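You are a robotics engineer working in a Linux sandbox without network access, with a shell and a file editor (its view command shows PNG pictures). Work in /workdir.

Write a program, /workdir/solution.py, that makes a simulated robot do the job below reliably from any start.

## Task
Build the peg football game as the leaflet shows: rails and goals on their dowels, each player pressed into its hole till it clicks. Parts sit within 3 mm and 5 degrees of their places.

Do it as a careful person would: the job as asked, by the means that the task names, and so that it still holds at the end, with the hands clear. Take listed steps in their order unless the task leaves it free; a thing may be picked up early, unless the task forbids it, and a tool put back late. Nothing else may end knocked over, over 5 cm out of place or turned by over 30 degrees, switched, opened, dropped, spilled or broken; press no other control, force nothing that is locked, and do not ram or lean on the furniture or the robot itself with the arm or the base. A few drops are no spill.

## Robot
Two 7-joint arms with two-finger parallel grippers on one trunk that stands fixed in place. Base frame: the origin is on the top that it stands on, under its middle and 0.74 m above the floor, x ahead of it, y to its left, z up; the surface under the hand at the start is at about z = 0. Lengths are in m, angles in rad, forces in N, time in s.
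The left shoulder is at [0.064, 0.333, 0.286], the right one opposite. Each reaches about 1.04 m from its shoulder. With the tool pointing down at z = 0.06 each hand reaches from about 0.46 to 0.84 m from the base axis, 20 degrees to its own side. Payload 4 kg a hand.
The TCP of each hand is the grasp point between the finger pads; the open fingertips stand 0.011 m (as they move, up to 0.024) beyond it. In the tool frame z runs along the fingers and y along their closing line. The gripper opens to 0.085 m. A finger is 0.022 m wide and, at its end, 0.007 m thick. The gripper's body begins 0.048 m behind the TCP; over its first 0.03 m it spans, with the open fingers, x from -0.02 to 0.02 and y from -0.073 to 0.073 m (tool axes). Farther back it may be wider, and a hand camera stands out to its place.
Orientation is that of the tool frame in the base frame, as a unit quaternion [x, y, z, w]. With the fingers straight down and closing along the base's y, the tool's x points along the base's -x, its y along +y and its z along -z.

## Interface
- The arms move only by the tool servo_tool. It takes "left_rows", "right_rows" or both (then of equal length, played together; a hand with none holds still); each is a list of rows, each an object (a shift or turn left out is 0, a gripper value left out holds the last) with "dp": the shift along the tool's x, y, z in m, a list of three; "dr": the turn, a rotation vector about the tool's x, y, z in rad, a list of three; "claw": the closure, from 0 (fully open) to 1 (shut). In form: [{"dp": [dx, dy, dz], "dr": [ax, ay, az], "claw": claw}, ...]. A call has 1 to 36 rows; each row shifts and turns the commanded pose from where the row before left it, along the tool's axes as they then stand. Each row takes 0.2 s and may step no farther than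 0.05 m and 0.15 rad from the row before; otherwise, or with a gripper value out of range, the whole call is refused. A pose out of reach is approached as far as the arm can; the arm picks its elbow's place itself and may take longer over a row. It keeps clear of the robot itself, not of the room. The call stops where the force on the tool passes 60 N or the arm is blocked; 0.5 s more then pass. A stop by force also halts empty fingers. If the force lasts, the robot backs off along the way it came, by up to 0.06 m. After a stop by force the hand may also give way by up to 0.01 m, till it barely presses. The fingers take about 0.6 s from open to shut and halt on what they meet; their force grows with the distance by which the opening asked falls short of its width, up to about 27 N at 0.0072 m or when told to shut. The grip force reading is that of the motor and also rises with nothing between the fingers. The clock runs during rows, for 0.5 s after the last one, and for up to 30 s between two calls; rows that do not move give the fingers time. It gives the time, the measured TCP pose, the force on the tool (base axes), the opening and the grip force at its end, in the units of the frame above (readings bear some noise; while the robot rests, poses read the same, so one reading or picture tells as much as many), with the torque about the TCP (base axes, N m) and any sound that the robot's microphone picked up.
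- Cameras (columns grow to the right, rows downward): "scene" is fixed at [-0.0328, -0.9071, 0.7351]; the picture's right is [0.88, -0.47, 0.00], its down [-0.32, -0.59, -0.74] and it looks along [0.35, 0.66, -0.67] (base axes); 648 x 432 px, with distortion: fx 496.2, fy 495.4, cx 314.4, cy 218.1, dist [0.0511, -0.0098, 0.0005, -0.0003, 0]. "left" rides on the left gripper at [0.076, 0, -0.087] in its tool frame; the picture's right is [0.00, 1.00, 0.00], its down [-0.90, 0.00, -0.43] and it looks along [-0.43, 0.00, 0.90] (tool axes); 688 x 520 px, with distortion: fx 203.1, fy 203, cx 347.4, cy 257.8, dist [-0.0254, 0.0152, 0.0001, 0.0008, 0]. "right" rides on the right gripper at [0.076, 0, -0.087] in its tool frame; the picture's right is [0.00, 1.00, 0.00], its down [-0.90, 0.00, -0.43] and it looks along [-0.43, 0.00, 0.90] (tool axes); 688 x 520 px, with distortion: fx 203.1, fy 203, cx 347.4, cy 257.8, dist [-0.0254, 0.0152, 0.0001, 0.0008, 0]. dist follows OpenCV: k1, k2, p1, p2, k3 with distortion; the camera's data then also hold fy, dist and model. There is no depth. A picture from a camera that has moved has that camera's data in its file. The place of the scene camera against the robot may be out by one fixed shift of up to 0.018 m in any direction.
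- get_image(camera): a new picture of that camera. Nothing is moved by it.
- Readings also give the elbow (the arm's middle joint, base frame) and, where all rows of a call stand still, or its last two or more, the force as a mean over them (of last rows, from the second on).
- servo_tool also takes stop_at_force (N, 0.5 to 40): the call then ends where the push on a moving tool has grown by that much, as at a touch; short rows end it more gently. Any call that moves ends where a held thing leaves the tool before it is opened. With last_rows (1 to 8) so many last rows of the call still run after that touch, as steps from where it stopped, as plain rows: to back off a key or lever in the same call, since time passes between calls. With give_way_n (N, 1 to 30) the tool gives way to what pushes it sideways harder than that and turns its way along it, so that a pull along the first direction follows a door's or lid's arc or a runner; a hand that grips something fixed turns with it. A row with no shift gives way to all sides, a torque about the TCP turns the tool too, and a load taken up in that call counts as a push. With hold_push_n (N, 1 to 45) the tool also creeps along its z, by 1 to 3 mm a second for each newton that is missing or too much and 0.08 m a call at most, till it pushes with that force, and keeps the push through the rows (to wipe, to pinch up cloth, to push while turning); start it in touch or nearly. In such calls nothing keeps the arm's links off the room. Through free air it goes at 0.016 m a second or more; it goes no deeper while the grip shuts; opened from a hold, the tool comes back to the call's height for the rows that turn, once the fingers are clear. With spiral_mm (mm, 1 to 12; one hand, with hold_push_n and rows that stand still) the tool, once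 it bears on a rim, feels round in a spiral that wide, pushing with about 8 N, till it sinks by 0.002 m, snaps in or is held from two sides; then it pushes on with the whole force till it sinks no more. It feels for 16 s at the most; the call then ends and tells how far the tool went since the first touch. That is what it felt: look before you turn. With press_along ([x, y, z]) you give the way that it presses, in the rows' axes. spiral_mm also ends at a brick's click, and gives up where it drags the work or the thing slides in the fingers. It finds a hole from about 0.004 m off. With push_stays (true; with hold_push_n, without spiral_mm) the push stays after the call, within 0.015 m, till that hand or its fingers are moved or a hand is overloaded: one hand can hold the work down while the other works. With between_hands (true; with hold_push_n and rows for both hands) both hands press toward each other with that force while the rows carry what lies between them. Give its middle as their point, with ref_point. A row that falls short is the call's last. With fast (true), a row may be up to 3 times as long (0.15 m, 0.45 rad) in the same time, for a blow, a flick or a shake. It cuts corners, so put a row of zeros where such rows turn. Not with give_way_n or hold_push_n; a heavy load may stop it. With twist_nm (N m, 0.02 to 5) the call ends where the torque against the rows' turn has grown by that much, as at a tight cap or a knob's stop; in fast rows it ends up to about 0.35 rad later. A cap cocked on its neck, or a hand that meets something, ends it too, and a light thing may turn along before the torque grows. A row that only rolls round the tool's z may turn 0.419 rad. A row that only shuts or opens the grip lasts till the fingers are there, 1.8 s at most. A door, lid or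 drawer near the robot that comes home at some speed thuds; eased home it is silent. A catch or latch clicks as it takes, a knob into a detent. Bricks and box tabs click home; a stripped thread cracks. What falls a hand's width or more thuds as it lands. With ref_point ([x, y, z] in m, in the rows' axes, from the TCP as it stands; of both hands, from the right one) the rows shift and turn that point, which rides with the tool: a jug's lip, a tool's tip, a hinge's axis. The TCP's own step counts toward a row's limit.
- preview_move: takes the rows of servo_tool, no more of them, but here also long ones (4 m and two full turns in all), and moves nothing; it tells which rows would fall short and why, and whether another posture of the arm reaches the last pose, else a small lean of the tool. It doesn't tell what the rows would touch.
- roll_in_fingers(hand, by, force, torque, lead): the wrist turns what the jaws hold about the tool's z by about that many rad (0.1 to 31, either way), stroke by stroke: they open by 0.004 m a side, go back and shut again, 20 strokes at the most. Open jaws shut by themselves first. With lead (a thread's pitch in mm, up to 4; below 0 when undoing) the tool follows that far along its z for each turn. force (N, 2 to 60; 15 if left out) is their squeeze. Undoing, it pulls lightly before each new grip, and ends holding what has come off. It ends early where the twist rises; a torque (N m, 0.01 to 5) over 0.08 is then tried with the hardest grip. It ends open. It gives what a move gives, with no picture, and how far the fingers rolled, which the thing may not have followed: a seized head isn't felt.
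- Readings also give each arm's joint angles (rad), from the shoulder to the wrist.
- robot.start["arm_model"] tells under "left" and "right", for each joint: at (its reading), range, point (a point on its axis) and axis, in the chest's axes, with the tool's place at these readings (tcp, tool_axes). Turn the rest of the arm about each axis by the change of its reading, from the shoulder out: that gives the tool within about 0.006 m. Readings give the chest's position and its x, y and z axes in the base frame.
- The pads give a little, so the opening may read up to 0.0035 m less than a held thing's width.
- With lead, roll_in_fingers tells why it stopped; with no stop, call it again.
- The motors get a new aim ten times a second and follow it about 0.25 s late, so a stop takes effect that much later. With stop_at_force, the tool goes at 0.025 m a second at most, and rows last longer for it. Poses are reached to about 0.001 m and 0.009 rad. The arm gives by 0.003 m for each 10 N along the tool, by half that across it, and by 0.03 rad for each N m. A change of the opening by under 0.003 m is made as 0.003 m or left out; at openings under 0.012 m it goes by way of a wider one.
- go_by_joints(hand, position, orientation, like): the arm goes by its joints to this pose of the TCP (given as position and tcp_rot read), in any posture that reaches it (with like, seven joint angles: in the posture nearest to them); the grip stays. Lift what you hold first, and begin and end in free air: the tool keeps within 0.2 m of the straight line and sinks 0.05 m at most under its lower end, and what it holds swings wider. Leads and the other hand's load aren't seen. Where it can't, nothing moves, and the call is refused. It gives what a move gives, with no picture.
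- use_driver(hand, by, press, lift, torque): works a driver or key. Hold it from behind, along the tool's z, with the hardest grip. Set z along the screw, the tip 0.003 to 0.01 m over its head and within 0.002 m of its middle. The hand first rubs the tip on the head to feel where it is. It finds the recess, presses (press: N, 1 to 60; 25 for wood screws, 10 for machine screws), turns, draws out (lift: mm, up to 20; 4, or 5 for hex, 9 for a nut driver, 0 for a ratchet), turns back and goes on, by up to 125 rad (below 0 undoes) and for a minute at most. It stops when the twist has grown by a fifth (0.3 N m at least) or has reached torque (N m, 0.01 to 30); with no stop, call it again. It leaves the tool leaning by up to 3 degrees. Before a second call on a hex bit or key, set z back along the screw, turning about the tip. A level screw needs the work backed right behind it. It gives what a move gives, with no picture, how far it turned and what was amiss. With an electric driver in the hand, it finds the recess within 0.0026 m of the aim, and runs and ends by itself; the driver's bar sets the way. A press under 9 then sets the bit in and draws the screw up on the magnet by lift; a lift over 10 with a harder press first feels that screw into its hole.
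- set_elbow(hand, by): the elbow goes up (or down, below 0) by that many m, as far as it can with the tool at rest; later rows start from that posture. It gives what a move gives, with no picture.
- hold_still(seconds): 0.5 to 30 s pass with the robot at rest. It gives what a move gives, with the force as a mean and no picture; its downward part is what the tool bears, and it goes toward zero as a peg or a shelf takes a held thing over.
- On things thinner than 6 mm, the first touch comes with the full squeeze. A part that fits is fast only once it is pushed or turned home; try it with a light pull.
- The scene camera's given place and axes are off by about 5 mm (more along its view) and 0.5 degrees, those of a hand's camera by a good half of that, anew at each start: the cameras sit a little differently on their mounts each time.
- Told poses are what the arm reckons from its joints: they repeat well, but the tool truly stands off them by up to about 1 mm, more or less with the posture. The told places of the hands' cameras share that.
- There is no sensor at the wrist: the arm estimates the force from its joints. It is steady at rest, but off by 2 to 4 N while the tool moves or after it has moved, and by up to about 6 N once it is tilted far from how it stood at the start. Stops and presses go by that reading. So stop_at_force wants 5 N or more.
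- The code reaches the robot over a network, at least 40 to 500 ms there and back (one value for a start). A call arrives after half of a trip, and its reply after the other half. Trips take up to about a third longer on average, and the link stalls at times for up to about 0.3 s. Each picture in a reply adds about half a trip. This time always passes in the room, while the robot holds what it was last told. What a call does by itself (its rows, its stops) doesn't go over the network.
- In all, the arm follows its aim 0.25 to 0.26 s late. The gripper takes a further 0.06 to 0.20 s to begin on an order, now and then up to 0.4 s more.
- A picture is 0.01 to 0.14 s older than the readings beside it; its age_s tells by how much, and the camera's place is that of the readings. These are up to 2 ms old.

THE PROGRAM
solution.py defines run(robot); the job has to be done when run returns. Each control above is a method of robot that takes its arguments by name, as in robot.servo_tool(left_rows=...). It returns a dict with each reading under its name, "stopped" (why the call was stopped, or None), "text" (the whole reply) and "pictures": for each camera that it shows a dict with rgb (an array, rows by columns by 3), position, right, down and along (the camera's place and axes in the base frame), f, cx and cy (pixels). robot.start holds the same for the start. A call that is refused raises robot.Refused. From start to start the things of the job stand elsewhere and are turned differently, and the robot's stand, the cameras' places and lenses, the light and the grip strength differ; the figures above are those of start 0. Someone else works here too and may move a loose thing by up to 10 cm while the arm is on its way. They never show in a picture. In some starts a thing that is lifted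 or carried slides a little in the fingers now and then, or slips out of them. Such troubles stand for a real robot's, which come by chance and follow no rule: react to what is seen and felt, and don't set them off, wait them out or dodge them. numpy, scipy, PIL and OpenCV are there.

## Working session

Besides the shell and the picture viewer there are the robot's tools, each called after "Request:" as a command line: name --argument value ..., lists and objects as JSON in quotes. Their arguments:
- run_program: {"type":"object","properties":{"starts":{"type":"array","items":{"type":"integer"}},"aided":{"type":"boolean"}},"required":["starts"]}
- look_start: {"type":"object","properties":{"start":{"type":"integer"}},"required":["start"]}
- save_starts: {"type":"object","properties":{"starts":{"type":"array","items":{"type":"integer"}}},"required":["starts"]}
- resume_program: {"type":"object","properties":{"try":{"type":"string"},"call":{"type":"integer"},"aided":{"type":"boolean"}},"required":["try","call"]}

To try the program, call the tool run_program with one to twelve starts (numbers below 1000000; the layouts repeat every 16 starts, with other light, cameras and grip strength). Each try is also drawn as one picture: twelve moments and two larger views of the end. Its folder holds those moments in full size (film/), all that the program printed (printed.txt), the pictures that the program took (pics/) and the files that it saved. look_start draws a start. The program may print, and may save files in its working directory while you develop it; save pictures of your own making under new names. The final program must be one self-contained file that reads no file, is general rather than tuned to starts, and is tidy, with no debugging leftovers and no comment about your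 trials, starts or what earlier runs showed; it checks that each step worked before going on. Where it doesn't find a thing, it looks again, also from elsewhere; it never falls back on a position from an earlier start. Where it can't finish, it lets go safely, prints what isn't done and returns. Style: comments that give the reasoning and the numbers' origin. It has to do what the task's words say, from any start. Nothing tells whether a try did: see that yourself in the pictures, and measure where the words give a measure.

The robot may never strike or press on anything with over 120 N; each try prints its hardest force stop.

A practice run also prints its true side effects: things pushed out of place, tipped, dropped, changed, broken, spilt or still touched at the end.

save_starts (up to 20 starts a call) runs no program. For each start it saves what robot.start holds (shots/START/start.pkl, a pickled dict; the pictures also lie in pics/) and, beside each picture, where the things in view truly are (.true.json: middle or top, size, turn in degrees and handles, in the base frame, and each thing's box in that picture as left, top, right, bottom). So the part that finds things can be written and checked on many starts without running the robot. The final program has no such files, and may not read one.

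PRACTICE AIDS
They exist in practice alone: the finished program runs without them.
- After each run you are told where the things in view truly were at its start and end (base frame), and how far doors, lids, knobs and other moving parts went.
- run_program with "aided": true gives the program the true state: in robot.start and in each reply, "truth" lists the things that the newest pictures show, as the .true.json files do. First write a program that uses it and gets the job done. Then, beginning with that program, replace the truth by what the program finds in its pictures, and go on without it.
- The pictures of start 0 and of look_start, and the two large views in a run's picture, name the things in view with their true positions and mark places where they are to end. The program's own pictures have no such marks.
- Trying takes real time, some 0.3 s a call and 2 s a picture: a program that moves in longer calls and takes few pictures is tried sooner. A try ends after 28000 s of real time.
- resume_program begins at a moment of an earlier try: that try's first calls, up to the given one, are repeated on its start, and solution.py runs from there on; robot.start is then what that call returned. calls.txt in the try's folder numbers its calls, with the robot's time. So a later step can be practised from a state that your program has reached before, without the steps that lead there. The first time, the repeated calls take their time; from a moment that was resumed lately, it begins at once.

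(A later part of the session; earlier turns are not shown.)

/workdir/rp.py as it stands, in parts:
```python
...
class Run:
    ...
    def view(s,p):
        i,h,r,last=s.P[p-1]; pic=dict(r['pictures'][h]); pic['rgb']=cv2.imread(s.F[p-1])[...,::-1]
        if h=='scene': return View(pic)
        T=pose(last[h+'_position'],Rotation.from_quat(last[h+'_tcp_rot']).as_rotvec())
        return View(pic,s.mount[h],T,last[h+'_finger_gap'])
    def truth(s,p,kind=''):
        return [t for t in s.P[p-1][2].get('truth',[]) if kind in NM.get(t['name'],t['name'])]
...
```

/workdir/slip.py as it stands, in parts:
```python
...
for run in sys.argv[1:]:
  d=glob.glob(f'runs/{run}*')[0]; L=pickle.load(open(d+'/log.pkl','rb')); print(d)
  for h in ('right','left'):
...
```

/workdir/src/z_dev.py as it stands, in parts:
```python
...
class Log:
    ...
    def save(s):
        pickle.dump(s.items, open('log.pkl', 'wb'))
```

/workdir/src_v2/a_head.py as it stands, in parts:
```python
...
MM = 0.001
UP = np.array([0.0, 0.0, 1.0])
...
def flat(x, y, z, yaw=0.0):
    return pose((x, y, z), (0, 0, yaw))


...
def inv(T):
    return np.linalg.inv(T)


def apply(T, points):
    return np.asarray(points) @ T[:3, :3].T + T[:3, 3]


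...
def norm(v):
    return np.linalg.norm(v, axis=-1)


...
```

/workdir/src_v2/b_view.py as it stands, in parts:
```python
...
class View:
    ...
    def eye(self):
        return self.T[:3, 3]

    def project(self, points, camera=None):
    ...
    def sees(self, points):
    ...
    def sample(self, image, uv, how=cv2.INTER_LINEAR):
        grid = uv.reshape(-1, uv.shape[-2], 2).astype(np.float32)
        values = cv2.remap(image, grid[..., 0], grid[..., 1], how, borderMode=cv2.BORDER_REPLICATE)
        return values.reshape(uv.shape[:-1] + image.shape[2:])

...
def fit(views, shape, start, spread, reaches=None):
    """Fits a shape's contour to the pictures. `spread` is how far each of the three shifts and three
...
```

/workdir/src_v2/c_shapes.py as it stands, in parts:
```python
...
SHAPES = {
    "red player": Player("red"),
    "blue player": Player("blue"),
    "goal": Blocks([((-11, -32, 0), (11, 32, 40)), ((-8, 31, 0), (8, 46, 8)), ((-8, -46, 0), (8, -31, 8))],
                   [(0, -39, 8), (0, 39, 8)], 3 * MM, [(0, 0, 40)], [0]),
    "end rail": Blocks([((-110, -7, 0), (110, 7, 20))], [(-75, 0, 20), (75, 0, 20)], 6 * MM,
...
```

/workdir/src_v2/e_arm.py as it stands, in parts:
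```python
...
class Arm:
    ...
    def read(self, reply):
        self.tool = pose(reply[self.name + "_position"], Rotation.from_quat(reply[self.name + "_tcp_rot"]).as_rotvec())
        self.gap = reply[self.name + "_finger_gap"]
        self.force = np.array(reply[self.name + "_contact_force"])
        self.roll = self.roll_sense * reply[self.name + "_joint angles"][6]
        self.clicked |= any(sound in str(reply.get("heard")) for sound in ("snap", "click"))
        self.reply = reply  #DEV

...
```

Request:
run_program --starts '[18,0,23,25,32,33,34,35,36,37,38,39]' --aided true

```text
start 18: the program ran to its end; ended at 577 s after 345 calls; force stops 0; side effects: none; picture: runs/014_start18/film.png
truly, at the start (base frame, m): football board middle [0.304, -0.194, 0.016], turned -89.0 degrees; long side rail middle [0.312, 0.176, 0.014], turned -2.0 degrees; short end rail middle [0.309, 0.08, 0.014], turned -2.0 degrees; goal middle [0.375, -0.513, 0.024], turned -1.0 degrees; long side rail middle [0.31, 0.128, 0.014], turned -2.0 degrees; short end rail middle [0.307, 0.027, 0.014], turned -2.0 degrees; goal middle [0.435, -0.513, 0.024], turned -1.0 degrees; red player middle [0.311, -0.59, 0.026], turned -91.0 degrees; red player middle [0.256, -0.589, 0.026], turned -91.0 degrees; red player middle [0.202, -0.537, 0.026], turned -91.0 degrees; red player middle [0.312, -0.538, 0.026], turned -91.0 degrees; red player middle [0.203, -0.433, 0.026], turned -91.0 degrees; red player middle [0.203, -0.485, 0.026], turned -91.0 degrees; blue player middle [0.258, -0.433, 0.026], turned -91.0 degrees; blue player middle [0.257, -0.537, 0.026], turned -91.0 degrees; blue player middle [0.313, -0.486, 0.026], turned -91.0 degrees
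truly, at the end (base frame, m): football board middle [0.304, -0.194, 0.016], turned -89.0 degrees; long side rail middle [0.313, 0.175, 0.014], turned -3.0 degrees; short end rail middle [0.31, 0.078, 0.014], turned -2.0 degrees; goal middle [0.355, -0.55, 0.024], turned -3.0 degrees; long side rail middle [0.31, 0.127, 0.014], turned -2.0 degrees; short end rail middle [0.308, 0.028, 0.014], turned -2.0 degrees; goal middle [0.435, -0.511, 0.024], turned -1.0 degrees; red player middle [0.312, -0.59, 0.026], turned -90.0 degrees; red player middle [0.257, -0.59, 0.026], turned -91.0 degrees; red player middle [0.203, -0.643, 0.021], turned -90.0 degrees; red player middle [0.312, -0.539, 0.026], turned -90.0 degrees; red player middle [0.203, -0.433, 0.026], turned -91.0 degrees; red player middle [0.203, -0.485, 0.026], turned -91.0 degrees; blue player middle [0.258, -0.433, 0.026], turned -91.0 degrees; blue player middle [0.257, -0.537, 0.026], turned -91.0 degrees; blue player middle [0.313, -0.486, 0.026], turned -91.0 degrees
[37 66s p0] trouble the right hand did not arrive: None
[47 81s p0] SLIDE lift 4 red player leg 4 [0.26 0.55 1.6 ] 0
[56 95s p0] SLIDE lift 5 goal leg 1 [-0.71  0.62  3.  ] 0
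[59 100s p0] SLIDE lift 5 goal leg 4 [-0.1  -0.32  4.3 ] 1
[145 245s p0] SLIDE lift 12 red player leg 4 [-0.64 -0.05  1.8 ] 0
[155 260s p0] SLIDE lift 13 red player leg 2 [-0.57  0.75  1.9 ] 0
[190 318s p0] SLIDE lift 16 long side rail leg 0 [ 0.74 -0.56 13.5 ] 0
[241 401s p0] SLIDE lift 20 red player leg 2 [0.31 0.27 2.1 ] 0
[279 464s p0] SLIDE lift 23 goal leg 4 [ 0.09 -0.13  1.7 ] 0
[280 466s p0] SLIDE lift 23 goal leg 5 [0.03 0.52 2.2 ] 0
[302 501s p0] SLIDE lift 25 long side rail leg 2 [0.4  0.08 1.7 ] 0
[345 577s p0] lifts 28

start 0: the program ran to its end; ended at 549 s after 345 calls; force stops 0; side effects: none; picture: runs/014_start0/film.png
truly, at the start (base frame, m): football board middle [0.323, -0.206, 0.016], turned 98.0 degrees; long side rail middle [0.33, 0.182, 0.014], turned 0.0 degrees; short end rail middle [0.33, 0.085, 0.014], turned 0.0 degrees; goal middle [0.377, -0.51, 0.024], turned 0.0 degrees; long side rail middle [0.33, 0.134, 0.014], turned 0.0 degrees; short end rail middle [0.33, 0.033, 0.014], turned 0.0 degrees; goal middle [0.437, -0.51, 0.024], turned 0.0 degrees; red player middle [0.315, -0.588, 0.026], turned -90.0 degrees; red player middle [0.26, -0.588, 0.026], turned -90.0 degrees; red player middle [0.205, -0.536, 0.026], turned -90.0 degrees; red player middle [0.315, -0.536, 0.026], turned -90.0 degrees; red player middle [0.205, -0.432, 0.026], turned -90.0 degrees; red player middle [0.205, -0.484, 0.026], turned -90.0 degrees; blue player middle [0.26, -0.432, 0.026], turned -90.0 degrees; blue player middle [0.26, -0.536, 0.026], turned -90.0 degrees; blue player middle [0.315, -0.484, 0.026], turned -90.0 degrees
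truly, at the end (base frame, m): football board middle [0.323, -0.206, 0.016], turned 98.0 degrees; long side rail middle [0.331, 0.182, 0.014], turned 0.0 degrees; short end rail middle [0.329, 0.083, 0.014], turned 0.0 degrees; goal middle [0.378, -0.513, 0.024], turned 0.0 degrees; long side rail middle [0.33, 0.132, 0.014], turned 0.0 degrees; short end rail middle [0.331, 0.033, 0.014], turned 0.0 degrees; goal middle [0.437, -0.513, 0.024], turned 0.0 degrees; red player middle [0.314, -0.59, 0.026], turned -90.0 degrees; red player middle [0.259, -0.591, 0.026], turned -90.0 degrees; red player middle [0.205, -0.631, 0.021], turned -90.0 degrees; red player middle [0.315, -0.538, 0.026], turned -91.0 degrees; red player middle [0.205, -0.433, 0.026], turned -90.0 degrees; red player middle [0.205, -0.485, 0.026], turned -90.0 degrees; blue player middle [0.26, -0.433, 0.026], turned -90.0 degrees; blue player middle [0.26, -0.537, 0.026], turned -90.0 degrees; blue player middle [0.315, -0.486, 0.026], turned -90.0 degrees
[37 63s p0] trouble the right hand did not arrive: None
[60 100s p0] SLIDE lift 5 goal leg 5 [0.38 0.62 4.89] 0
[96 157s p0] SLIDE lift 8 short end rail leg 4 [ 0.3  -0.39  2.4 ] 0
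[109 176s p0] SLIDE lift 9 long side rail leg 5 [0.6  0.37 2.6 ] 0
[181 291s p0] SLIDE lift 15 goal leg 4 [-0.86  0.16  5.5 ] 0
[242 389s p0] SLIDE lift 20 red player leg 3 [-0.05 -0.38  2.8 ] 0
[290 460s p0] SLIDE lift 24 goal leg 3 [-0.02  0.05  3.8 ] 1
[304 484s p0] SLIDE lift 25 long side rail leg 4 [-0.16  1.17  1.51] 0
[328 520s p0] SLIDE lift 27 long side rail leg 4 [-0.7 -0.6  1.7] 0
[345 549s p0] lifts 28

start 23: the program ran to its end; ended at 540 s after 341 calls; force stops 0; side effects: none; picture: runs/014_start23/film.png
truly, at the start (base frame, m): football board middle [0.287, -0.199, 0.016], turned 77.0 degrees; long side rail middle [0.33, 0.182, 0.014], turned 0.0 degrees; short end rail middle [0.33, 0.085, 0.014], turned 0.0 degrees; goal middle [0.377, -0.51, 0.024], turned 0.0 degrees; long side rail middle [0.33, 0.134, 0.014], turned 0.0 degrees; short end rail middle [0.33, 0.033, 0.014], turned 0.0 degrees; goal middle [0.437, -0.51, 0.024], turned 0.0 degrees; red player middle [0.315, -0.588, 0.026], turned -90.0 degrees; red player middle [0.26, -0.588, 0.026], turned -90.0 degrees; red player middle [0.205, -0.536, 0.026], turned -90.0 degrees; red player middle [0.315, -0.536, 0.026], turned -90.0 degrees; red player middle [0.205, -0.432, 0.026], turned -90.0 degrees; red player middle [0.205, -0.484, 0.026], turned -90.0 degrees; blue player middle [0.26, -0.432, 0.026], turned -90.0 degrees; blue player middle [0.26, -0.536, 0.026], turned -90.0 degrees; blue player middle [0.315, -0.484, 0.026], turned -90.0 degrees
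truly, at the end (base frame, m): football board middle [0.287, -0.199, 0.016], turned 77.0 degrees; long side rail middle [0.332, 0.181, 0.014], turned 0.0 degrees; short end rail middle [0.33, 0.085, 0.014], turned 0.0 degrees; goal middle [0.377, -0.512, 0.024], turned 0.0 degrees; long side rail middle [0.331, 0.133, 0.014], turned 0.0 degrees; short end rail middle [0.332, 0.032, 0.014], turned 0.0 degrees; goal middle [0.436, -0.511, 0.024], turned 0.0 degrees; red player middle [0.314, -0.589, 0.026], turned -110.0 degrees; red player middle [0.259, -0.589, 0.026], turned -90.0 degrees; red player middle [0.221, -0.638, 0.008], turned -150.0 degrees; red player middle [0.314, -0.539, 0.026], turned -90.0 degrees; red player middle [0.205, -0.433, 0.026], turned -90.0 degrees; red player middle [0.205, -0.485, 0.026], turned -90.0 degrees; blue player middle [0.26, -0.433, 0.026], turned -90.0 degrees; blue player middle [0.259, -0.537, 0.026], turned -90.0 degrees; blue player middle [0.315, -0.485, 0.026], turned -90.0 degrees
[37 63s p0] trouble the right hand did not arrive: None
[117 190s p0] SLIDE lift 10 short end rail leg 0 [ 0.27 -0.6  17.  ] 0
[118 191s p0] stopped stopped in row 2 (right hand): the held thing left the tool; the commanded pose is now the measured one None
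[119 192s p0] DROP lift 10 short end rail leg 1 [329.1  31.7  68. ] from [330.  33.  14.] to [331.  31.  14.] 0.0 0 None
[151 242s p0] SLIDE lift 13 red player leg 2 [ 0.7  -0.23  1.7 ] 0
[275 437s p0] SLIDE lift 23 goal leg 4 [0.2  0.69 4.8 ] 0
[341 540s p0] lifts 28

start 25: the program crashed; ended at 165 s after 92 calls; force stops 0; side effects: none; picture: runs/014_start25/film.png
truly, at the start (base frame, m): football board middle [0.282, -0.153, 0.016], turned 172.0 degrees; long side rail middle [0.33, 0.182, 0.014], turned 0.0 degrees; short end rail middle [0.372, 0.085, 0.014], turned -1.0 degrees; goal middle [0.377, -0.51, 0.024], turned 0.0 degrees; long side rail middle [0.33, 0.134, 0.014], turned 0.0 degrees; short end rail middle [0.33, 0.033, 0.014], turned 0.0 degrees; goal middle [0.437, -0.51, 0.024], turned 0.0 degrees; red player middle [0.315, -0.588, 0.026], turned -90.0 degrees; red player middle [0.26, -0.588, 0.026], turned -90.0 degrees; red player middle [0.205, -0.536, 0.026], turned -90.0 degrees; red player middle [0.315, -0.536, 0.026], turned -90.0 degrees; red player middle [0.205, -0.432, 0.026], turned -90.0 degrees; red player middle [0.205, -0.484, 0.026], turned -90.0 degrees; blue player middle [0.26, -0.432, 0.026], turned -90.0 degrees; blue player middle [0.26, -0.536, 0.026], turned -90.0 degrees; blue player middle [0.315, -0.484, 0.026], turned -90.0 degrees
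truly, at the end (base frame, m): football board middle [0.282, -0.153, 0.016], turned 172.0 degrees; long side rail middle [0.33, 0.181, 0.014], turned 0.0 degrees; short end rail middle [0.308, 0.081, 0.014], turned 0.0 degrees; goal middle [0.378, -0.509, 0.024], turned 0.0 degrees; long side rail middle [0.33, 0.134, 0.014], turned 0.0 degrees; short end rail middle [0.33, 0.033, 0.014], turned 0.0 degrees; goal middle [0.437, -0.509, 0.024], turned 0.0 degrees; red player middle [0.315, -0.588, 0.026], turned -90.0 degrees; red player middle [0.26, -0.587, 0.026], turned -90.0 degrees; red player middle [0.207, -0.622, 0.021], turned -91.0 degrees; red player middle [0.316, -0.535, 0.026], turned -90.0 degrees; red player middle [0.205, -0.432, 0.026], turned -90.0 degrees; red player middle [0.205, -0.484, 0.026], turned -90.0 degrees; blue player middle [0.26, -0.432, 0.026], turned -90.0 degrees; blue player middle [0.26, -0.536, 0.026], turned -90.0 degrees; blue player middle [0.315, -0.484, 0.026], turned -90.0 degrees
[37 74s p0] trouble the right hand did not arrive: None
[90 163s p0] trouble the left hand did not arrive: None
[92 165s p0] stopped stopped in row 2 (left hand): the held thing left the tool; the commanded pose is now the measured one None
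Traceback (most recent call last):
  File "solution.py", line 1321, in experiment
    a.travel(shifted(tool,0.04*UP),gap=op); a.go([tool],step=0.01); a.set_gap(0)
                                            ~~~~^^^^^^^^^^^^^^^^^^
  File "solution.py", line 732, in go
    raise Trouble(f"the {self.name} hand did not arrive: {stopped}")
<run_path>.Trouble: the left hand did not arrive: None

During handling of the above exception, another exception occurred:

Traceback (most recent call last):
  File "solution.py", line 1341, in run
    try: experiment(Builder(robot))
         ~~~~~~~~~~^^^^^^^^^^^^^^^^
  File "solution.py", line 1336, in experiment
    note('trouble',e); a.set_gap(op); a.rise(0.06)
                                      ~~~~~~^^^^^^
  File "solution.py", line 738, in rise
    self.go([shifted(self.aim, height * UP)], **options)
    ~~~~~~~^^^^^^^^^^^^^^^^^^^^^^^^^^^^^^^^^^^^^^^^^^^^^
  File "solution.py", line 732, in go
    raise Trouble(f"the {self.name} hand did not arrive: {stopped}")
<run_path>.Trouble: the left hand did not arrive: stopped in row 2 (left hand): the held thing left the tool; the commanded pose is now the measured one

start 32: the program ran to its end; ended at 557 s after 345 calls; force stops 0; side effects: none; picture: runs/014_start32/film.png
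truly, at the start (base frame, m): football board middle [0.323, -0.206, 0.016], turned 98.0 degrees; long side rail middle [0.33, 0.182, 0.014], turned 0.0 degrees; short end rail middle [0.33, 0.085, 0.014], turned 0.0 degrees; goal middle [0.377, -0.51, 0.024], turned 0.0 degrees; long side rail middle [0.33, 0.134, 0.014], turned 0.0 degrees; short end rail middle [0.33, 0.033, 0.014], turned 0.0 degrees; goal middle [0.437, -0.51, 0.024], turned 0.0 degrees; red player middle [0.315, -0.588, 0.026], turned -90.0 degrees; red player middle [0.26, -0.588, 0.026], turned -90.0 degrees; red player middle [0.205, -0.536, 0.026], turned -90.0 degrees; red player middle [0.315, -0.536, 0.026], turned -90.0 degrees; red player middle [0.205, -0.432, 0.026], turned -90.0 degrees; red player middle [0.205, -0.484, 0.026], turned -90.0 degrees; blue player middle [0.26, -0.432, 0.026], turned -90.0 degrees; blue player middle [0.26, -0.536, 0.026], turned -90.0 degrees; blue player middle [0.315, -0.484, 0.026], turned -90.0 degrees
truly, at the end (base frame, m): football board middle [0.323, -0.206, 0.016], turned 98.0 degrees; long side rail middle [0.33, 0.179, 0.014], turned 0.0 degrees; short end rail middle [0.36, 0.083, 0.014], turned 0.0 degrees; goal middle [0.378, -0.511, 0.024], turned 0.0 degrees; long side rail middle [0.332, 0.131, 0.014], turned 0.0 degrees; short end rail middle [0.33, 0.033, 0.014], turned 0.0 degrees; goal middle [0.437, -0.511, 0.024], turned 0.0 degrees; red player middle [0.315, -0.59, 0.026], turned -91.0 degrees; red player middle [0.26, -0.59, 0.026], turned -90.0 degrees; red player middle [0.222, -0.638, 0.008], turned -148.0 degrees; red player middle [0.314, -0.538, 0.026], turned -91.0 degrees; red player middle [0.205, -0.433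, 0.026], turned -90.0 degrees; red player middle [0.205, -0.485, 0.026], turned -90.0 degrees; blue player middle [0.26, -0.433, 0.026], turned -90.0 degrees; blue player middle [0.26, -0.537, 0.026], turned -90.0 degrees; blue player middle [0.315, -0.485, 0.026], turned -90.0 degrees
[37 66s p0] trouble the right hand did not arrive: None
[345 557s p0] lifts 28

start 33: the program ran to its end; ended at 554 s after 345 calls; force stops 0; side effects: none; picture: runs/014_start33/film.png
truly, at the start (base frame, m): football board middle [0.316, -0.202, 0.016], turned -97.0 degrees; long side rail middle [0.33, 0.182, 0.014], turned 0.0 degrees; short end rail middle [0.33, 0.085, 0.014], turned 0.0 degrees; goal middle [0.377, -0.51, 0.024], turned 0.0 degrees; long side rail middle [0.33, 0.134, 0.014], turned 0.0 degrees; short end rail middle [0.33, 0.033, 0.014], turned 0.0 degrees; goal middle [0.437, -0.51, 0.024], turned 0.0 degrees; red player middle [0.315, -0.588, 0.026], turned -90.0 degrees; red player middle [0.26, -0.588, 0.026], turned -90.0 degrees; red player middle [0.205, -0.536, 0.026], turned -90.0 degrees; red player middle [0.315, -0.536, 0.026], turned -90.0 degrees; red player middle [0.205, -0.432, 0.026], turned -90.0 degrees; red player middle [0.205, -0.484, 0.026], turned -90.0 degrees; blue player middle [0.26, -0.432, 0.026], turned -90.0 degrees; blue player middle [0.26, -0.536, 0.026], turned -90.0 degrees; blue player middle [0.315, -0.484, 0.026], turned -90.0 degrees
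truly, at the end (base frame, m): football board middle [0.316, -0.202, 0.016], turned -97.0 degrees; long side rail middle [0.331, 0.18, 0.014], turned 0.0 degrees; short end rail middle [0.329, 0.083, 0.014], turned 0.0 degrees; goal middle [0.379, -0.51, 0.024], turned 0.0 degrees; long side rail middle [0.33, 0.131, 0.014], turned 0.0 degrees; short end rail middle [0.332, 0.032, 0.014], turned 0.0 degrees; goal middle [0.439, -0.508, 0.024], turned 0.0 degrees; red player middle [0.316, -0.588, 0.026], turned -90.0 degrees; red player middle [0.261, -0.588, 0.026], turned -90.0 degrees; red player middle [0.205, -0.642, 0.021], turned -90.0 degrees; red player middle [0.316, -0.536, 0.026], turned -91.0 degrees; red player middle [0.205, -0.432, 0.026], turned -90.0 degrees; red player middle [0.205, -0.484, 0.026], turned -90.0 degrees; blue player middle [0.26, -0.432, 0.026], turned -90.0 degrees; blue player middle [0.26, -0.536, 0.026], turned -90.0 degrees; blue player middle [0.315, -0.484, 0.026], turned -90.0 degrees
[37 63s p0] trouble the right hand did not arrive: None
[345 554s p0] lifts 28

start 34: the program ran to its end; ended at 697 s after 345 calls; force stops 0; side effects: none; picture: runs/014_start34/film.png
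truly, at the start (base frame, m): football board middle [0.304, -0.194, 0.016], turned -89.0 degrees; long side rail middle [0.312, 0.176, 0.014], turned -2.0 degrees; short end rail middle [0.309, 0.08, 0.014], turned -2.0 degrees; goal middle [0.375, -0.513, 0.024], turned -1.0 degrees; long side rail middle [0.31, 0.128, 0.014], turned -2.0 degrees; short end rail middle [0.307, 0.027, 0.014], turned -2.0 degrees; goal middle [0.435, -0.513, 0.024], turned -1.0 degrees; red player middle [0.311, -0.59, 0.026], turned -91.0 degrees; red player middle [0.256, -0.589, 0.026], turned -91.0 degrees; red player middle [0.202, -0.537, 0.026], turned -91.0 degrees; red player middle [0.312, -0.538, 0.026], turned -91.0 degrees; red player middle [0.203, -0.433, 0.026], turned -91.0 degrees; red player middle [0.203, -0.485, 0.026], turned -91.0 degrees; blue player middle [0.258, -0.433, 0.026], turned -91.0 degrees; blue player middle [0.257, -0.537, 0.026], turned -91.0 degrees; blue player middle [0.313, -0.486, 0.026], turned -91.0 degrees
truly, at the end (base frame, m): football board middle [0.304, -0.194, 0.016], turned -89.0 degrees; long side rail middle [0.313, 0.176, 0.014], turned -2.0 degrees; short end rail middle [0.309, 0.079, 0.014], turned -2.0 degrees; goal middle [0.377, -0.507, 0.024], turned -1.0 degrees; long side rail middle [0.312, 0.127, 0.014], turned -2.0 degrees; short end rail middle [0.307, 0.028, 0.014], turned -2.0 degrees; goal middle [0.435, -0.507, 0.024], turned -1.0 degrees; red player middle [0.314, -0.588, 0.026], turned -91.0 degrees; red player middle [0.259, -0.587, 0.026], turned -90.0 degrees; red player middle [0.203, -0.644, 0.021], turned -90.0 degrees; red player middle [0.315, -0.534, 0.026], turned -90.0 degrees; red player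 middle [0.204, -0.431, 0.026], turned -90.0 degrees; red player middle [0.204, -0.483, 0.026], turned -90.0 degrees; blue player middle [0.259, -0.432, 0.026], turned -90.0 degrees; blue player middle [0.258, -0.536, 0.026], turned -90.0 degrees; blue player middle [0.314, -0.484, 0.026], turned -90.0 degrees
[8 22s p0] SLIDE lift 1 red player leg 3 [-0.16  1.73 -0.1 ] 0
[37 77s p0] trouble the right hand did not arrive: None
[193 387s p0] SLIDE lift 16 long side rail leg 3 [ 0.27 -0.61  3.1 ] 0
[292 588s p0] SLIDE lift 24 goal leg 5 [1.3  0.19 1.9 ] 0
[345 697s p0] lifts 28

start 35: the program ran to its end; ended at 556 s after 345 calls; force stops 0; side effects: none; picture: runs/014_start35/film.png
truly, at the start (base frame, m): football board middle [0.283, -0.214, 0.016], turned -87.0 degrees; long side rail middle [0.31, 0.174, 0.014], turned 3.0 degrees; short end rail middle [0.295, 0.058, 0.014], turned 2.0 degrees; goal middle [0.377, -0.51, 0.024], turned 0.0 degrees; long side rail middle [0.312, 0.126, 0.014], turned 3.0 degrees; short end rail middle [0.317, 0.025, 0.014], turned 3.0 degrees; goal middle [0.437, -0.51, 0.024], turned 0.0 degrees; red player middle [0.315, -0.588, 0.026], turned -90.0 degrees; red player middle [0.26, -0.588, 0.026], turned -90.0 degrees; red player middle [0.205, -0.536, 0.026], turned -90.0 degrees; red player middle [0.315, -0.536, 0.026], turned -90.0 degrees; red player middle [0.205, -0.432, 0.026], turned -90.0 degrees; red player middle [0.205, -0.484, 0.026], turned -90.0 degrees; blue player middle [0.26, -0.432, 0.026], turned -90.0 degrees; blue player middle [0.26, -0.536, 0.026], turned -90.0 degrees; blue player middle [0.315, -0.484, 0.026], turned -90.0 degrees
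truly, at the end (base frame, m): football board middle [0.283, -0.214, 0.016], turned -87.0 degrees; long side rail middle [0.311, 0.17, 0.014], turned 3.0 degrees; short end rail middle [0.295, 0.056, 0.014], turned 2.0 degrees; goal middle [0.379, -0.508, 0.024], turned 0.0 degrees; long side rail middle [0.314, 0.123, 0.014], turned 3.0 degrees; short end rail middle [0.32, 0.018, 0.014], turned 3.0 degrees; goal middle [0.439, -0.507, 0.024], turned 0.0 degrees; red player middle [0.316, -0.588, 0.026], turned -90.0 degrees; red player middle [0.261, -0.588, 0.026], turned -90.0 degrees; red player middle [0.206, -0.623, 0.021], turned -90.0 degrees; red player middle [0.317, -0.535, 0.026], turned -91.0 degrees; red player middle [0.206, -0.432, 0.026], turned -90.0 degrees; red player middle [0.206, -0.484, 0.026], turned -90.0 degrees; blue player middle [0.261, -0.432, 0.026], turned -90.0 degrees; blue player middle [0.261, -0.536, 0.026], turned -90.0 degrees; blue player middle [0.316, -0.484, 0.026], turned -90.0 degrees
[37 68s p0] trouble the right hand did not arrive: None
[345 556s p0] lifts 28

start 36: the program crashed; ended at 510 s after 318 calls; force stops 0; side effects: none; picture: runs/014_start36/film.png
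truly, at the start (base frame, m): football board middle [0.339, -0.199, 0.016], turned -87.0 degrees; long side rail middle [0.33, 0.182, 0.014], turned 0.0 degrees; short end rail middle [0.33, 0.085, 0.014], turned 0.0 degrees; goal middle [0.377, -0.51, 0.024], turned 0.0 degrees; long side rail middle [0.33, 0.134, 0.014], turned 0.0 degrees; short end rail middle [0.33, 0.033, 0.014], turned 0.0 degrees; goal middle [0.437, -0.51, 0.024], turned 0.0 degrees; red player middle [0.315, -0.588, 0.026], turned -90.0 degrees; red player middle [0.26, -0.588, 0.026], turned -90.0 degrees; red player middle [0.205, -0.536, 0.026], turned -90.0 degrees; red player middle [0.315, -0.536, 0.026], turned -90.0 degrees; red player middle [0.205, -0.432, 0.026], turned -90.0 degrees; red player middle [0.205, -0.484, 0.026], turned -90.0 degrees; blue player middle [0.26, -0.432, 0.026], turned -90.0 degrees; blue player middle [0.26, -0.536, 0.026], turned -90.0 degrees; blue player middle [0.315, -0.484, 0.026], turned -90.0 degrees
truly, at the end (base frame, m): football board middle [0.339, -0.199, 0.016], turned -87.0 degrees; long side rail middle [0.334, 0.181, 0.014], turned 0.0 degrees; short end rail middle [0.331, 0.085, 0.014], turned 0.0 degrees; goal middle [0.379, -0.511, 0.024], turned 0.0 degrees; long side rail middle [0.328, -0.017, 0.01], turned 1.0 degrees; short end rail middle [0.331, 0.034, 0.014], turned 0.0 degrees; goal middle [0.436, -0.457, 0.024], turned 0.0 degrees; red player middle [0.316, -0.59, 0.026], turned -90.0 degrees; red player middle [0.262, -0.59, 0.026], turned -90.0 degrees; red player middle [0.221, -0.641, 0.008], turned -150.0 degrees; red player middle [0.316, -0.538, 0.026], turned -90.0 degrees; red player middle [0.205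, -0.433, 0.026], turned -90.0 degrees; red player middle [0.205, -0.485, 0.026], turned -90.0 degrees; blue player middle [0.26, -0.433, 0.026], turned -90.0 degrees; blue player middle [0.261, -0.537, 0.026], turned -90.0 degrees; blue player middle [0.315, -0.485, 0.026], turned -90.0 degrees
[37 63s p0] trouble the right hand did not arrive: None
[67 111s p0] stopped stopped in row 4 (right hand): the held thing left the tool; the commanded pose is now the measured one None
[68 111s p0] DROP lift 6 goal leg 0 [ 436.6 -510.    48.7] from [ 437. -510.   24.] to [ 436. -486.   24.] 0.0 0 None
[102 163s p0] SLIDE lift 9 long side rail leg 3 [0.39 0.8  2.9 ] 0
[212 333s p0] HEARD thud
[212 333s p0] stopped stopped in row 6 (left hand): the held thing left the tool; the commanded pose is now the measured one thud
[213 334s p0] DROP lift 18 long side rail leg 3 [331.3 -82.7 134.6] from [330. 135.  14.] to [329. -21.  10.] 1.0 0 None
[316 507s p0] trouble the right hand did not arrive: None
Traceback (most recent call last):
  File "solution.py", line 1321, in experiment
    a.travel(shifted(tool,0.04*UP),gap=op); a.go([tool],step=0.01); a.set_gap(0)
                                            ~~~~^^^^^^^^^^^^^^^^^^
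  File "solution.py", line 732, in go
    raise Trouble(f"the {self.name} hand did not arrive: {stopped}")
<run_path>.Trouble: the right hand did not arrive: None

During handling of the above exception, another exception occurred:

Traceback (most recent call last):
  File "solution.py", line 1341, in run
    try: experiment(Builder(robot))
         ~~~~~~~~~~^^^^^^^^^^^^^^^^
  File "solution.py", line 1336, in experiment
    note('trouble',e); a.set_gap(op); a.rise(0.06)
                                      ~~~~~~^^^^^^
  File "solution.py", line 738, in rise
    self.go([shifted(self.aim, height * UP)], **options)
    ~~~~~~~^^^^^^^^^^^^^^^^^^^^^^^^^^^^^^^^^^^^^^^^^^^^^
  File "solution.py", line 732, in go
    raise Trouble(f"the {self.name} hand did not arrive: {stopped}")
<run_path>.Trouble: the right hand did not arrive: None

start 37: the program ran to its end; ended at 573 s after 345 calls; force stops 0; side effects: none; picture: runs/014_start37/film.png
truly, at the start (base frame, m): football board middle [0.295, -0.162, 0.016], turned -176.0 degrees; long side rail middle [0.325, 0.18, 0.014], turned -2.0 degrees; short end rail middle [0.322, 0.083, 0.014], turned -2.0 degrees; goal middle [0.377, -0.497, 0.024], turned -1.0 degrees; long side rail middle [0.323, 0.132, 0.014], turned -2.0 degrees; short end rail middle [0.32, 0.031, 0.014], turned -2.0 degrees; goal middle [0.437, -0.497, 0.024], turned -1.0 degrees; red player middle [0.314, -0.574, 0.026], turned -91.0 degrees; red player middle [0.259, -0.574, 0.026], turned -91.0 degrees; red player middle [0.205, -0.521, 0.026], turned -91.0 degrees; red player middle [0.315, -0.522, 0.026], turned -91.0 degrees; red player middle [0.206, -0.417, 0.026], turned -91.0 degrees; red player middle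 [0.205, -0.469, 0.026], turned -91.0 degrees; blue player middle [0.261, -0.418, 0.026], turned -91.0 degrees; blue player middle [0.26, -0.522, 0.026], turned -91.0 degrees; blue player middle [0.315, -0.47, 0.026], turned -91.0 degrees
truly, at the end (base frame, m): football board middle [0.295, -0.162, 0.016], turned -176.0 degrees; long side rail middle [0.326, 0.176, 0.014], turned -2.0 degrees; short end rail middle [0.323, 0.076, 0.014], turned -2.0 degrees; goal middle [0.377, -0.494, 0.024], turned -1.0 degrees; long side rail middle [0.322, 0.128, 0.014], turned -2.0 degrees; short end rail middle [0.321, 0.032, 0.014], turned -2.0 degrees; goal middle [0.44, -0.494, 0.024], turned -1.0 degrees; red player middle [0.316, -0.572, 0.026], turned -90.0 degrees; red player middle [0.261, -0.573, 0.026], turned -90.0 degrees; red player middle [0.205, -0.639, 0.021], turned -90.0 degrees; red player middle [0.317, -0.52, 0.026], turned -91.0 degrees; red player middle [0.206, -0.416, 0.026], turned -90.0 degrees; red player middle [0.206, -0.468, 0.026], turned -90.0 degrees; blue player middle [0.261, -0.417, 0.026], turned -90.0 degrees; blue player middle [0.261, -0.521, 0.026], turned -90.0 degrees; blue player middle [0.316, -0.469, 0.026], turned -90.0 degrees
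[9 22s p0] SLIDE lift 1 red player leg 4 [-0.37 -0.36  1.8 ] 0
[37 68s p0] trouble the right hand did not arrive: None
[58 100s p0] SLIDE lift 5 goal leg 3 [ 0.7  -0.45  3.8 ] 0
[60 104s p0] SLIDE lift 5 goal leg 5 [-0.49 -0.07  4.6 ] 0
[158 267s p0] SLIDE lift 13 red player leg 5 [-0.03 -0.22  1.8 ] 0
[169 283s p0] SLIDE lift 14 goal leg 4 [-0.51  0.1   2.8 ] 0
[345 572s p0] lifts 28

start 38: the program crashed; ended at 378 s after 207 calls; force stops 0; side effects: none; picture: runs/014_start38/film.png
truly, at the start (base frame, m): football board middle [0.325, -0.203, 0.016], turned -89.0 degrees; long side rail middle [0.297, 0.184, 0.014], turned 4.0 degrees; short end rail middle [0.304, 0.088, 0.014], turned 4.0 degrees; goal middle [0.376, -0.505, 0.024], turned -2.0 degrees; long side rail middle [0.301, 0.136, 0.014], turned 4.0 degrees; short end rail middle [0.308, 0.036, 0.014], turned 4.0 degrees; goal middle [0.436, -0.507, 0.024], turned -2.0 degrees; red player middle [0.311, -0.58, 0.026], turned -92.0 degrees; red player middle [0.256, -0.578, 0.026], turned -92.0 degrees; red player middle [0.203, -0.524, 0.026], turned -92.0 degrees; red player middle [0.313, -0.528, 0.026], turned -92.0 degrees; red player middle [0.206, -0.42, 0.026], turned -92.0 degrees; red player middle [0.205, -0.472, 0.026], turned -92.0 degrees; blue player middle [0.261, -0.422, 0.026], turned -92.0 degrees; blue player middle [0.258, -0.526, 0.026], turned -92.0 degrees; blue player middle [0.314, -0.476, 0.026], turned -92.0 degrees
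truly, at the end (base frame, m): football board middle [0.325, -0.203, 0.016], turned -89.0 degrees; long side rail middle [0.297, 0.186, 0.014], turned 4.0 degrees; short end rail middle [0.352, 0.039, 0.014], turned 1.0 degrees; goal middle [0.375, -0.505, 0.024], turned -2.0 degrees; long side rail middle [0.303, 0.121, 0.011], turned 3.0 degrees; short end rail middle [0.308, 0.024, 0.014], turned 1.0 degrees; goal middle [0.436, -0.507, 0.024], turned -2.0 degrees; red player middle [0.311, -0.581, 0.026], turned -92.0 degrees; red player middle [0.255, -0.579, 0.026], turned -97.0 degrees; red player middle [0.202, -0.644, 0.021], turned -91.0 degrees; red player middle [0.313, -0.528, 0.026], turned -92.0 degrees; red player middle [0.207, -0.42, 0.026], turned -92.0 degrees; red player middle [0.205, -0.472, 0.026], turned -92.0 degrees; blue player middle [0.262, -0.422, 0.026], turned -92.0 degrees; blue player middle [0.258, -0.526, 0.026], turned -92.0 degrees; blue player middle [0.315, -0.476, 0.026], turned -92.0 degrees
[37 70s p0] trouble the right hand did not arrive: None
[95 177s p0] SLIDE lift 8 short end rail leg 3 [-0.12  0.18  1.9 ] 0
[106 195s p0] HEARD thud
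[106 195s p0] stopped stopped in row 2 (left hand): the held thing left the tool; the commanded pose is now the measured one thud
[107 196s p0] DROP lift 9 long side rail leg 2 [300.7 136.5 130.5] from [301. 136.  14.] to [303. 121.  11.] 3.0 90 None
[199 362s p0] stopped stopped in row 3 (left hand): the held thing left the tool; the commanded pose is now the measured one None
[200 363s p0] DROP lift 17 short end rail leg 0 [350.9  65.8  47.5] from [349.  64.  14.] to [351.  56.  14.] 0.0 0 None
[205 376s p0] trouble the right hand did not arrive: None
Traceback (most recent call last):
  File "solution.py", line 1321, in experiment
    a.travel(shifted(tool,0.04*UP),gap=op); a.go([tool],step=0.01); a.set_gap(0)
                                            ~~~~^^^^^^^^^^^^^^^^^^
  File "solution.py", line 732, in go
    raise Trouble(f"the {self.name} hand did not arrive: {stopped}")
<run_path>.Trouble: the right hand did not arrive: None

During handling of the above exception, another exception occurred:

Traceback (most recent call last):
  File "solution.py", line 1341, in run
    try: experiment(Builder(robot))
         ~~~~~~~~~~^^^^^^^^^^^^^^^^
  File "solution.py", line 1336, in experiment
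    note('trouble',e); a.set_gap(op); a.rise(0.06)
                                      ~~~~~~^^^^^^
  File "solution.py", line 738, in rise
    self.go([shifted(self.aim, height * UP)], **options)
    ~~~~~~~^^^^^^^^^^^^^^^^^^^^^^^^^^^^^^^^^^^^^^^^^^^^^
  File "solution.py", line 732, in go
    raise Trouble(f"the {self.name} hand did not arrive: {stopped}")
<run_path>.Trouble: the right hand did not arrive: None

start 39: the program ran to its end; ended at 578 s after 345 calls; force stops 0; side effects: none; picture: runs/014_start39/film.png
truly, at the start (base frame, m): football board middle [0.287, -0.199, 0.016], turned 77.0 degrees; long side rail middle [0.33, 0.182, 0.014], turned 0.0 degrees; short end rail middle [0.33, 0.085, 0.014], turned 0.0 degrees; goal middle [0.377, -0.51, 0.024], turned 0.0 degrees; long side rail middle [0.33, 0.134, 0.014], turned 0.0 degrees; short end rail middle [0.33, 0.033, 0.014], turned 0.0 degrees; goal middle [0.437, -0.51, 0.024], turned 0.0 degrees; red player middle [0.315, -0.588, 0.026], turned -90.0 degrees; red player middle [0.26, -0.588, 0.026], turned -90.0 degrees; red player middle [0.205, -0.536, 0.026], turned -90.0 degrees; red player middle [0.315, -0.536, 0.026], turned -90.0 degrees; red player middle [0.205, -0.432, 0.026], turned -90.0 degrees; red player middle [0.205, -0.484, 0.026], turned -90.0 degrees; blue player middle [0.26, -0.432, 0.026], turned -90.0 degrees; blue player middle [0.26, -0.536, 0.026], turned -90.0 degrees; blue player middle [0.315, -0.484, 0.026], turned -90.0 degrees
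truly, at the end (base frame, m): football board middle [0.287, -0.199, 0.016], turned 77.0 degrees; long side rail middle [0.331, 0.18, 0.014], turned 0.0 degrees; short end rail middle [0.331, 0.083, 0.014], turned 0.0 degrees; goal middle [0.379, -0.513, 0.024], turned 0.0 degrees; long side rail middle [0.331, 0.132, 0.014], turned 0.0 degrees; short end rail middle [0.331, 0.036, 0.014], turned 0.0 degrees; goal middle [0.439, -0.511, 0.024], turned 0.0 degrees; red player middle [0.316, -0.588, 0.026], turned -90.0 degrees; red player middle [0.26, -0.589, 0.026], turned -90.0 degrees; red player middle [0.205, -0.633, 0.021], turned -91.0 degrees; red player middle [0.316, -0.536, 0.026], turned -91.0 degrees; red player middle [0.205, -0.432, 0.026], turned -90.0 degrees; red player middle [0.205, -0.484, 0.026], turned -90.0 degrees; blue player middle [0.26, -0.432, 0.026], turned -90.0 degrees; blue player middle [0.26, -0.536, 0.026], turned -90.0 degrees; blue player middle [0.315, -0.484, 0.026], turned -90.0 degrees
[37 66s p0] trouble the right hand did not arrive: None
[84 142s p0] SLIDE lift 7 long side rail leg 4 [ 0.16 -0.34  2.9 ] 0
[181 304s p0] SLIDE lift 15 goal leg 4 [-0.19  0.4   2.3 ] 0
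[231 389s p0] SLIDE lift 19 short end rail leg 4 [-0.55  0.56  2.  ] 0
[242 407s p0] SLIDE lift 20 red player leg 3 [ 0.9  -1.32  1.1 ] 0
[243 410s p0] SLIDE lift 20 red player leg 4 [-0.49  1.59  0.51] 0
[254 426s p0] SLIDE lift 21 red player leg 3 [-0.17 -1.37 -1.11] 0
[256 430s p0] SLIDE lift 21 red player leg 5 [0.14 1.15 1.51] 0
[290 483s p0] SLIDE lift 24 goal leg 3 [ 1.1  -1.32 -0.6 ] 0
[291 486s p0] SLIDE lift 24 goal leg 4 [-1.3   1.12  0.1 ] 0
[345 578s p0] lifts 28
```

```bash
cd /workdir; sed 's/np.float64//g' runs/011_start28/printed.txt | grep -n "found\|not where\|moved" | head -40 | cut -c1-150; grep -v "facing\|settled" runs/011_start28/printed.txt | grep -B6 -A3 "not where\|goal moved" | cut -c1-170 | head -60; grep -B8 -A3 "press \[.*-[01]\.[0-9]\] True" runs/011_start28/printed.txt | cut -c1-300 | head -30
```

```text
1:[0 0s p0] found red player [ 200.18 -428.91   15.  ] 0 0.87
2:[0 0s p0] found red player [ 200.13 -481.46   15.  ] 0 0.93
3:[0 0s p0] found red player [ 200.26 -533.91   15.  ] 0 0.93
4:[0 0s p0] found red player [ 255.58 -586.13   15.  ] 0 0.76
5:[0 0s p0] found red player [ 311.54 -586.36   15.  ] 0 1.0
6:[0 0s p0] found red player [ 311.1  -533.27   15.  ] 0 0.69
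7:[0 0s p0] found blue player [ 200.47 -586.35   15.  ] 0 0.93
8:[0 0s p0] found blue player [ 255.94 -533.91   15.  ] 0 0.85
9:[0 0s p0] found blue player [ 255.79 -481.48   15.  ] 0 0.9
10:[0 0s p0] found blue player [ 255.58 -429.02   15.  ] 0 0.94
11:[0 0s p0] found blue player [ 311.23 -481.47   15.  ] 0 0.78
12:[0 0s p0] found blue player [ 310.81 -428.82   15.  ] 0 0.9
13:[0 0s p0] found goal [ 373.82 -507.92    4.99] 179 0.99
14:[0 0s p0] found goal [ 434.18 -507.8     4.5 ] 179 0.9
15:[0 0s p0] found side rail [335.9  132.49   4.11] 180 1.0
73:[145 189s p27] found red player [ 202.59 -535.74   15.  ] 0 0.84
74:the red player at (-65, -55) mm on the board: the red player is not where it was
77:the red player at (-65, -55) mm on the board: the red player is not where it was
80:[153 195s p30] found red player [ 203.43 -535.9    15.  ] 0 0.79
94:[181 230s p37] found red player [ 203.19 -535.53   15.  ] 0 0.69
95:the red player at (20, -55) mm on the board: the red player is not where it was
230:the goal at (-137.5, 0) mm on the board: the goal moved
233:[473 564s p96] found goal [ 402.82 -525.26    4.72] 175 0.93
234:the goal at (-137.5, 0) mm on the board: the goal is not where it was
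263:[522 633s p110] found end rail [330.25  32.96   4.29] 0 1.0
288:[563 712s p121] found end rail [325.74  88.68   1.68] 0 0.95
289:[563 712s p121] found side rail [325.41 184.43   2.78] 0 0.88
[138 183s p24] press [1.2, 1.3, 3.9, 0.4] [0.4, 0.6, 4.0, 0.4] [0.6, 0.0, 3.8, 4.8] [1.1, 0.3, 3.5, 8.9] [1.1, 0.5, 3.4, 14.3] [0.8, 0.6, 3.2, 17.7] [-1.0, -0.5, -0.4, 13
[138 183s p24] pressed [-1.25 -0.41 -0.42] [ 1.   1.  13.8] True
[140 184s p25] seat [-0.05  0.32  1.95] [-1.1  -0.59  0.01] 0.95 52
[141 184s p25] plan the red player at (-65, -55) mm on the board right 0.08 [ 200.26 -533.91   15.  ] grip [ 2.12  0.   28.11] 8.0 headings [-60.  49.]
[143 188s p26] confirm [ 2.04 -1.71 -0.  ] 0.69 46
[145 189s p27] found red player [ 202.59 -535.74   15.  ] 0 0.84
the red player at (-65, -55) mm on the board: the red player is not where it was
[146 189s p27] plan the red player at (-65, -55) mm on the board right 0.08 [ 202.59 -535.74   15.  ] grip [ 2.12  0.   28.11] 8.0 headings [-60.  49.]
[148 192s p28] confirm [ 0.71  0.3  -0.  ] 0.69 46
the red player at (-65, -55) mm on the board: the red player is not where it was
[151 193s p29] plan the red player at (-65, -55) mm on the board right 0.27 [ 200.13 -481.46   15.  ] grip [ 4.25  0.   28.87] 15.0 headings [-45.  34.]
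[153 195s p30] confirm [ 3.46 -2.08  0.  ] 0.82 55
[153 195s p30] found red player [ 203.43 -535.9    15.  ] 0 0.79
--
[168 217s p34] stage 1 [0.01 0.31 4.73] [ 0.   0.9 -0.4] False [-0.1, 0.04, 0.12]
[172 221s p34] press [0.1, 0.2, 4.7, 3.1] [0.3, 0.3, 3.7, 7.2] [0.0, 0.3, 1.2, 5.2] [0.0, 0.2, 0.0, 7.1] True
[175 223s p35] seat [-0.4   0.57  1.4 ] [-2.94 -1.84  0.01] 0.88 59
[177 225s p35] plan the red player at (20, -55) mm on the board right 0.08 [ 203.43 -535.9    15.  ] grip [ 2.12  0.   28.11] 8.0 headings [-60.  34.]
[179 229s p36] confirm [-1.85  0.45 -0.  ] 0.69 46
[181 230s p37] found red player [ 203.19 -535.53   15.  ] 0 0.69
the red player at (20, -55) mm on the board: the red player is not where it was
[182 230s p37] plan the red player at (20, -55) mm on the board right 0.08 [ 203.19 -535.53   15.  ] grip [ 2.12  0.   28.11] 8.0 headings [-60.  34.]
[184 232s p38] confirm [ 0.83 -0.03 -0.  ] 0.73 49
[186 234s p39] confirm [ 0.73  0.56 -0.  ] 0.91 61
--
[460 550s p91] confirm [-0.15 -0.09  0.  ] 0.97 130
the goal at (-137.5, 0) mm on the board: the goal faces the other way
[461 550s p91] plan the goal at (-137.5, 0) mm on the board right 0.34 [ 376.43 -509.6     4.99] grip [ 0.   0.  31.3] 0.0 headings [-0. 94.]
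[463 553s p92] confirm [ 0.27 -0.04  0.  ] 0.98 114
[465 555s p93] confirm [0.15 0.17 0.  ] 0.96 129
[467 559s p94] both [-0.17 -0.11  1.16] 0.58 0.26 [ 376.68 -509.57    6.16] [-0.07  0.39  0.  ]
the goal at (-137.5, 0) mm on the board: the goal moved
[469 561s p94] plan the goal at (-137.5, 0) mm on the board right 0.34 [ 376.85 -509.46    4.99] grip [ 0.   0.  31.3] 0.0 headings [-0. 94.]
[471 562s p95] confirm [ 4.9  -2.93  0.  ] 0.23 27
[473 564s p96] found goal [ 402.82 -525.26    4.72] 175 0.93
the goal at (-137.5, 0) mm on the board: the goal is not where it was
[474 564s p96] plan the goal at (-137.5, 0) mm on the board right 0.24 [ 402.82 -525.26    4.72] grip [ 0.   0.  31.3] 0.0 headings [ -5. -86.]
[476 566s p97] confirm [ 0.05 -0.1   0.  ] 0.98 114
[478 568s p98] confirm [-0.09  0.27  0.  ] 0.87 116
[230 288s p48] stage 1 [-0.11 -0.26  9.76] [ 0.5  1.2 -0.9] False [-0.14, 0.19, 0.05]
[232 289s p49] in hand [ 0.84 -0.28 -1.49] [ 0.06 -2.79  0.  ] 0.9 44 14.8
[234 291s p49] settled 2 0.38
[235 294s p49] stage 1 [0.08 0.34 6.93] [-1.5  1.   0.1] False [-0.25, -0.11, 0.08]
[244 302s p49] press [0.2, 0.3, 6.6, 3.9] [0.2, 0.3, 5.7, 6.3] [0.1, 0.0, 4.4, 8.4] [-0.0, 0.1, 4.0, 10.6] [0.3, 0.0, 3.2, 15.0] [0.5, 0.1, 2.7, 17.8] [0.6, 0.5, 2.0, 21.2] [0.5, 0.5, 0.6, 22.8] [0.2, 0.2, -3.6, 17.7] False
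[247 304s p50] seat [-0.56  0.7   1.77] [-4.   -3.23 -0.03] 0.88 59
[249 306s p50] pressing pose [45.  0.] 0.02
[251 309s p50] settled 1 0.55
[253 313s p50] press [0.2, 1.0, 1.5, -0.6] True
[253 313s p50] pressed [0.56 0.6  1.54] [ 0.2  1.6 -0.6] True
[255 314s p51] seat [-0.63  0.71  2.99] [-3.9  -3.2  -0.02] 0.91 52
[256 314s p51] plan the blue player at (105, 0) mm on the board right 0.0 [ 311.23 -481.47   15.  ] grip [ 0.   0.  26.8] 0.0 headings [-30.   4.]
```

```bash
cd /workdir && sed -i "s#glob.glob(f'runs/{run}\*')\[0\]#(glob.glob(f'keep/{run}*')+glob.glob(f'runs/{run}*'))[0]#" rp.py && cat > t4.py <<'E'
exec(open('rp.py').read())
res=[]
for run in sorted(glob.glob('keep/011*')):
    R=Run(run[5:])
    for p in range(5,len(R.P)+1):
        gs=R.truth(p,'goal')
        if not gs: continue
        v=None
        for t in gs:
            if t['tilt']>3: continue
            i,h,r,last=R.P[p-1]
            if norm(np.array(t['centre'])-last[h+'_position'])>0.16: continue
            v=v or R.view(p)
            T=flat(*(np.array(t['centre'])-0.02*UP),np.radians(t['yaw']))
            f=fit([v],SHAPES['goal'],T,(.002,.002,.001,0,0,.02))
            if f.share<0.7: continue
            T=f.T; eye=apply(inv(T),v.eye); side=np.sign(eye[0])
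            P=lambda y,z,x=11:apply(T,np.array([(x*side,a,b) for a,b in zip(*np.broadcast_arrays(y,z))])*MM)
            zs=np.arange(8,33,3.)
            if abs(eye[0])-0.011<0.2*norm(eye) or not v.sees(np.vstack([P(30,zs),P(-30,zs)])).all(): continue
            L=np.log(v.rgb+8); S=lambda pts:v.sample(L,v.project(pts))
            post=min(np.median(norm(S(P(s*30.3,zs))-S(P(s*24,zs)))) for s in (-1,1))
            post2=np.median(np.concatenate([norm(S(P(s*30.3,zs))-S(P(s*20,zs))) for s in (-1,1)]))
            ys=np.arange(-20,21,4.)
            foot=np.median(norm(S(P(ys,4))-S(P(ys,0,14))))
            top=np.median(S(P(ys,40,0)),0); mid=np.median(S(P(ys,15)),0)
            res.append((side,post,post2,foot,norm(top-mid),norm((top-mid)-np.mean(top-mid)),(abs(eye[0])-0.011)/norm(eye),norm(eye),t['centre'][2],int(run[-2:]),p))
res=np.array(res); np.save('v/fac.npy',res)
for s in (1,-1):
    r=res[res[:,0]==s]; print('back' if s>0 else 'mouth',len(r))
    for q in (0,5,50,95,100): print(q,np.percentile(r[:,1:6],q,axis=0))
    k=r[:,2]-r[:,3]; print(r[np.argsort(-s*k)[:6]])
E
python3 t4.py
```

```text
back 67
0 [0.01 0.01 0.   0.05 0.02]
5 [0.01 0.01 0.36 0.12 0.03]
50 [0.03 0.04 0.85 0.68 0.13]
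95 [0.07 0.14 1.62 1.41 0.28]
100 [0.07 0.19 2.16 2.28 0.31]
[[ 1.    0.05  0.15  0.    1.23  0.05  0.36  0.18  0.02 28.   98.  ]
 [ 1.    0.07  0.14  0.03  2.28  0.31  0.28  0.13  0.02 28.   94.  ]
 [ 1.    0.02  0.11  0.03  0.41  0.02  0.46  0.14  0.02 28.   99.  ]
 [ 1.    0.06  0.18  0.46  1.03  0.24  0.43  0.18  0.02 21.   79.  ]
 [ 1.    0.02  0.06  0.36  1.34  0.28  0.64  0.22  0.02 21.   79.  ]
 [ 1.    0.03  0.06  0.37  1.18  0.28  0.24  0.13  0.02 28.   99.  ]]
mouth 126
0 [0.38 0.68 0.06 0.25 0.2 ]
5 [0.64 1.07 0.15 1.48 0.37]
50 [0.94 1.44 0.77 2.71 0.54]
95 [1.58 2.23 1.27 3.32 0.74]
100 [1.85 2.52 1.73 4.56 1.34]
[[ -1.     0.8    0.94   1.23   4.56   0.72   0.58   0.13   0.04  28.   113.  ]
 [ -1.     0.83   0.94   1.16   0.96   0.47   0.33   0.15   0.11  19.    90.  ]
 [ -1.     0.95   1.18   1.34   2.81   0.36   0.29   0.2    0.02  18.     7.  ]
 [ -1.     0.96   1.61   1.73   3.5    1.34   0.62   0.14   0.11  18.    88.  ]
 [ -1.     0.93   1.2    1.25   1.     0.46   0.62   0.14   0.06  25.    95.  ]
 [ -1.     1.26   1.38   1.38   3.04   0.46   0.3    0.2    0.02  30.     7.  ]]
```

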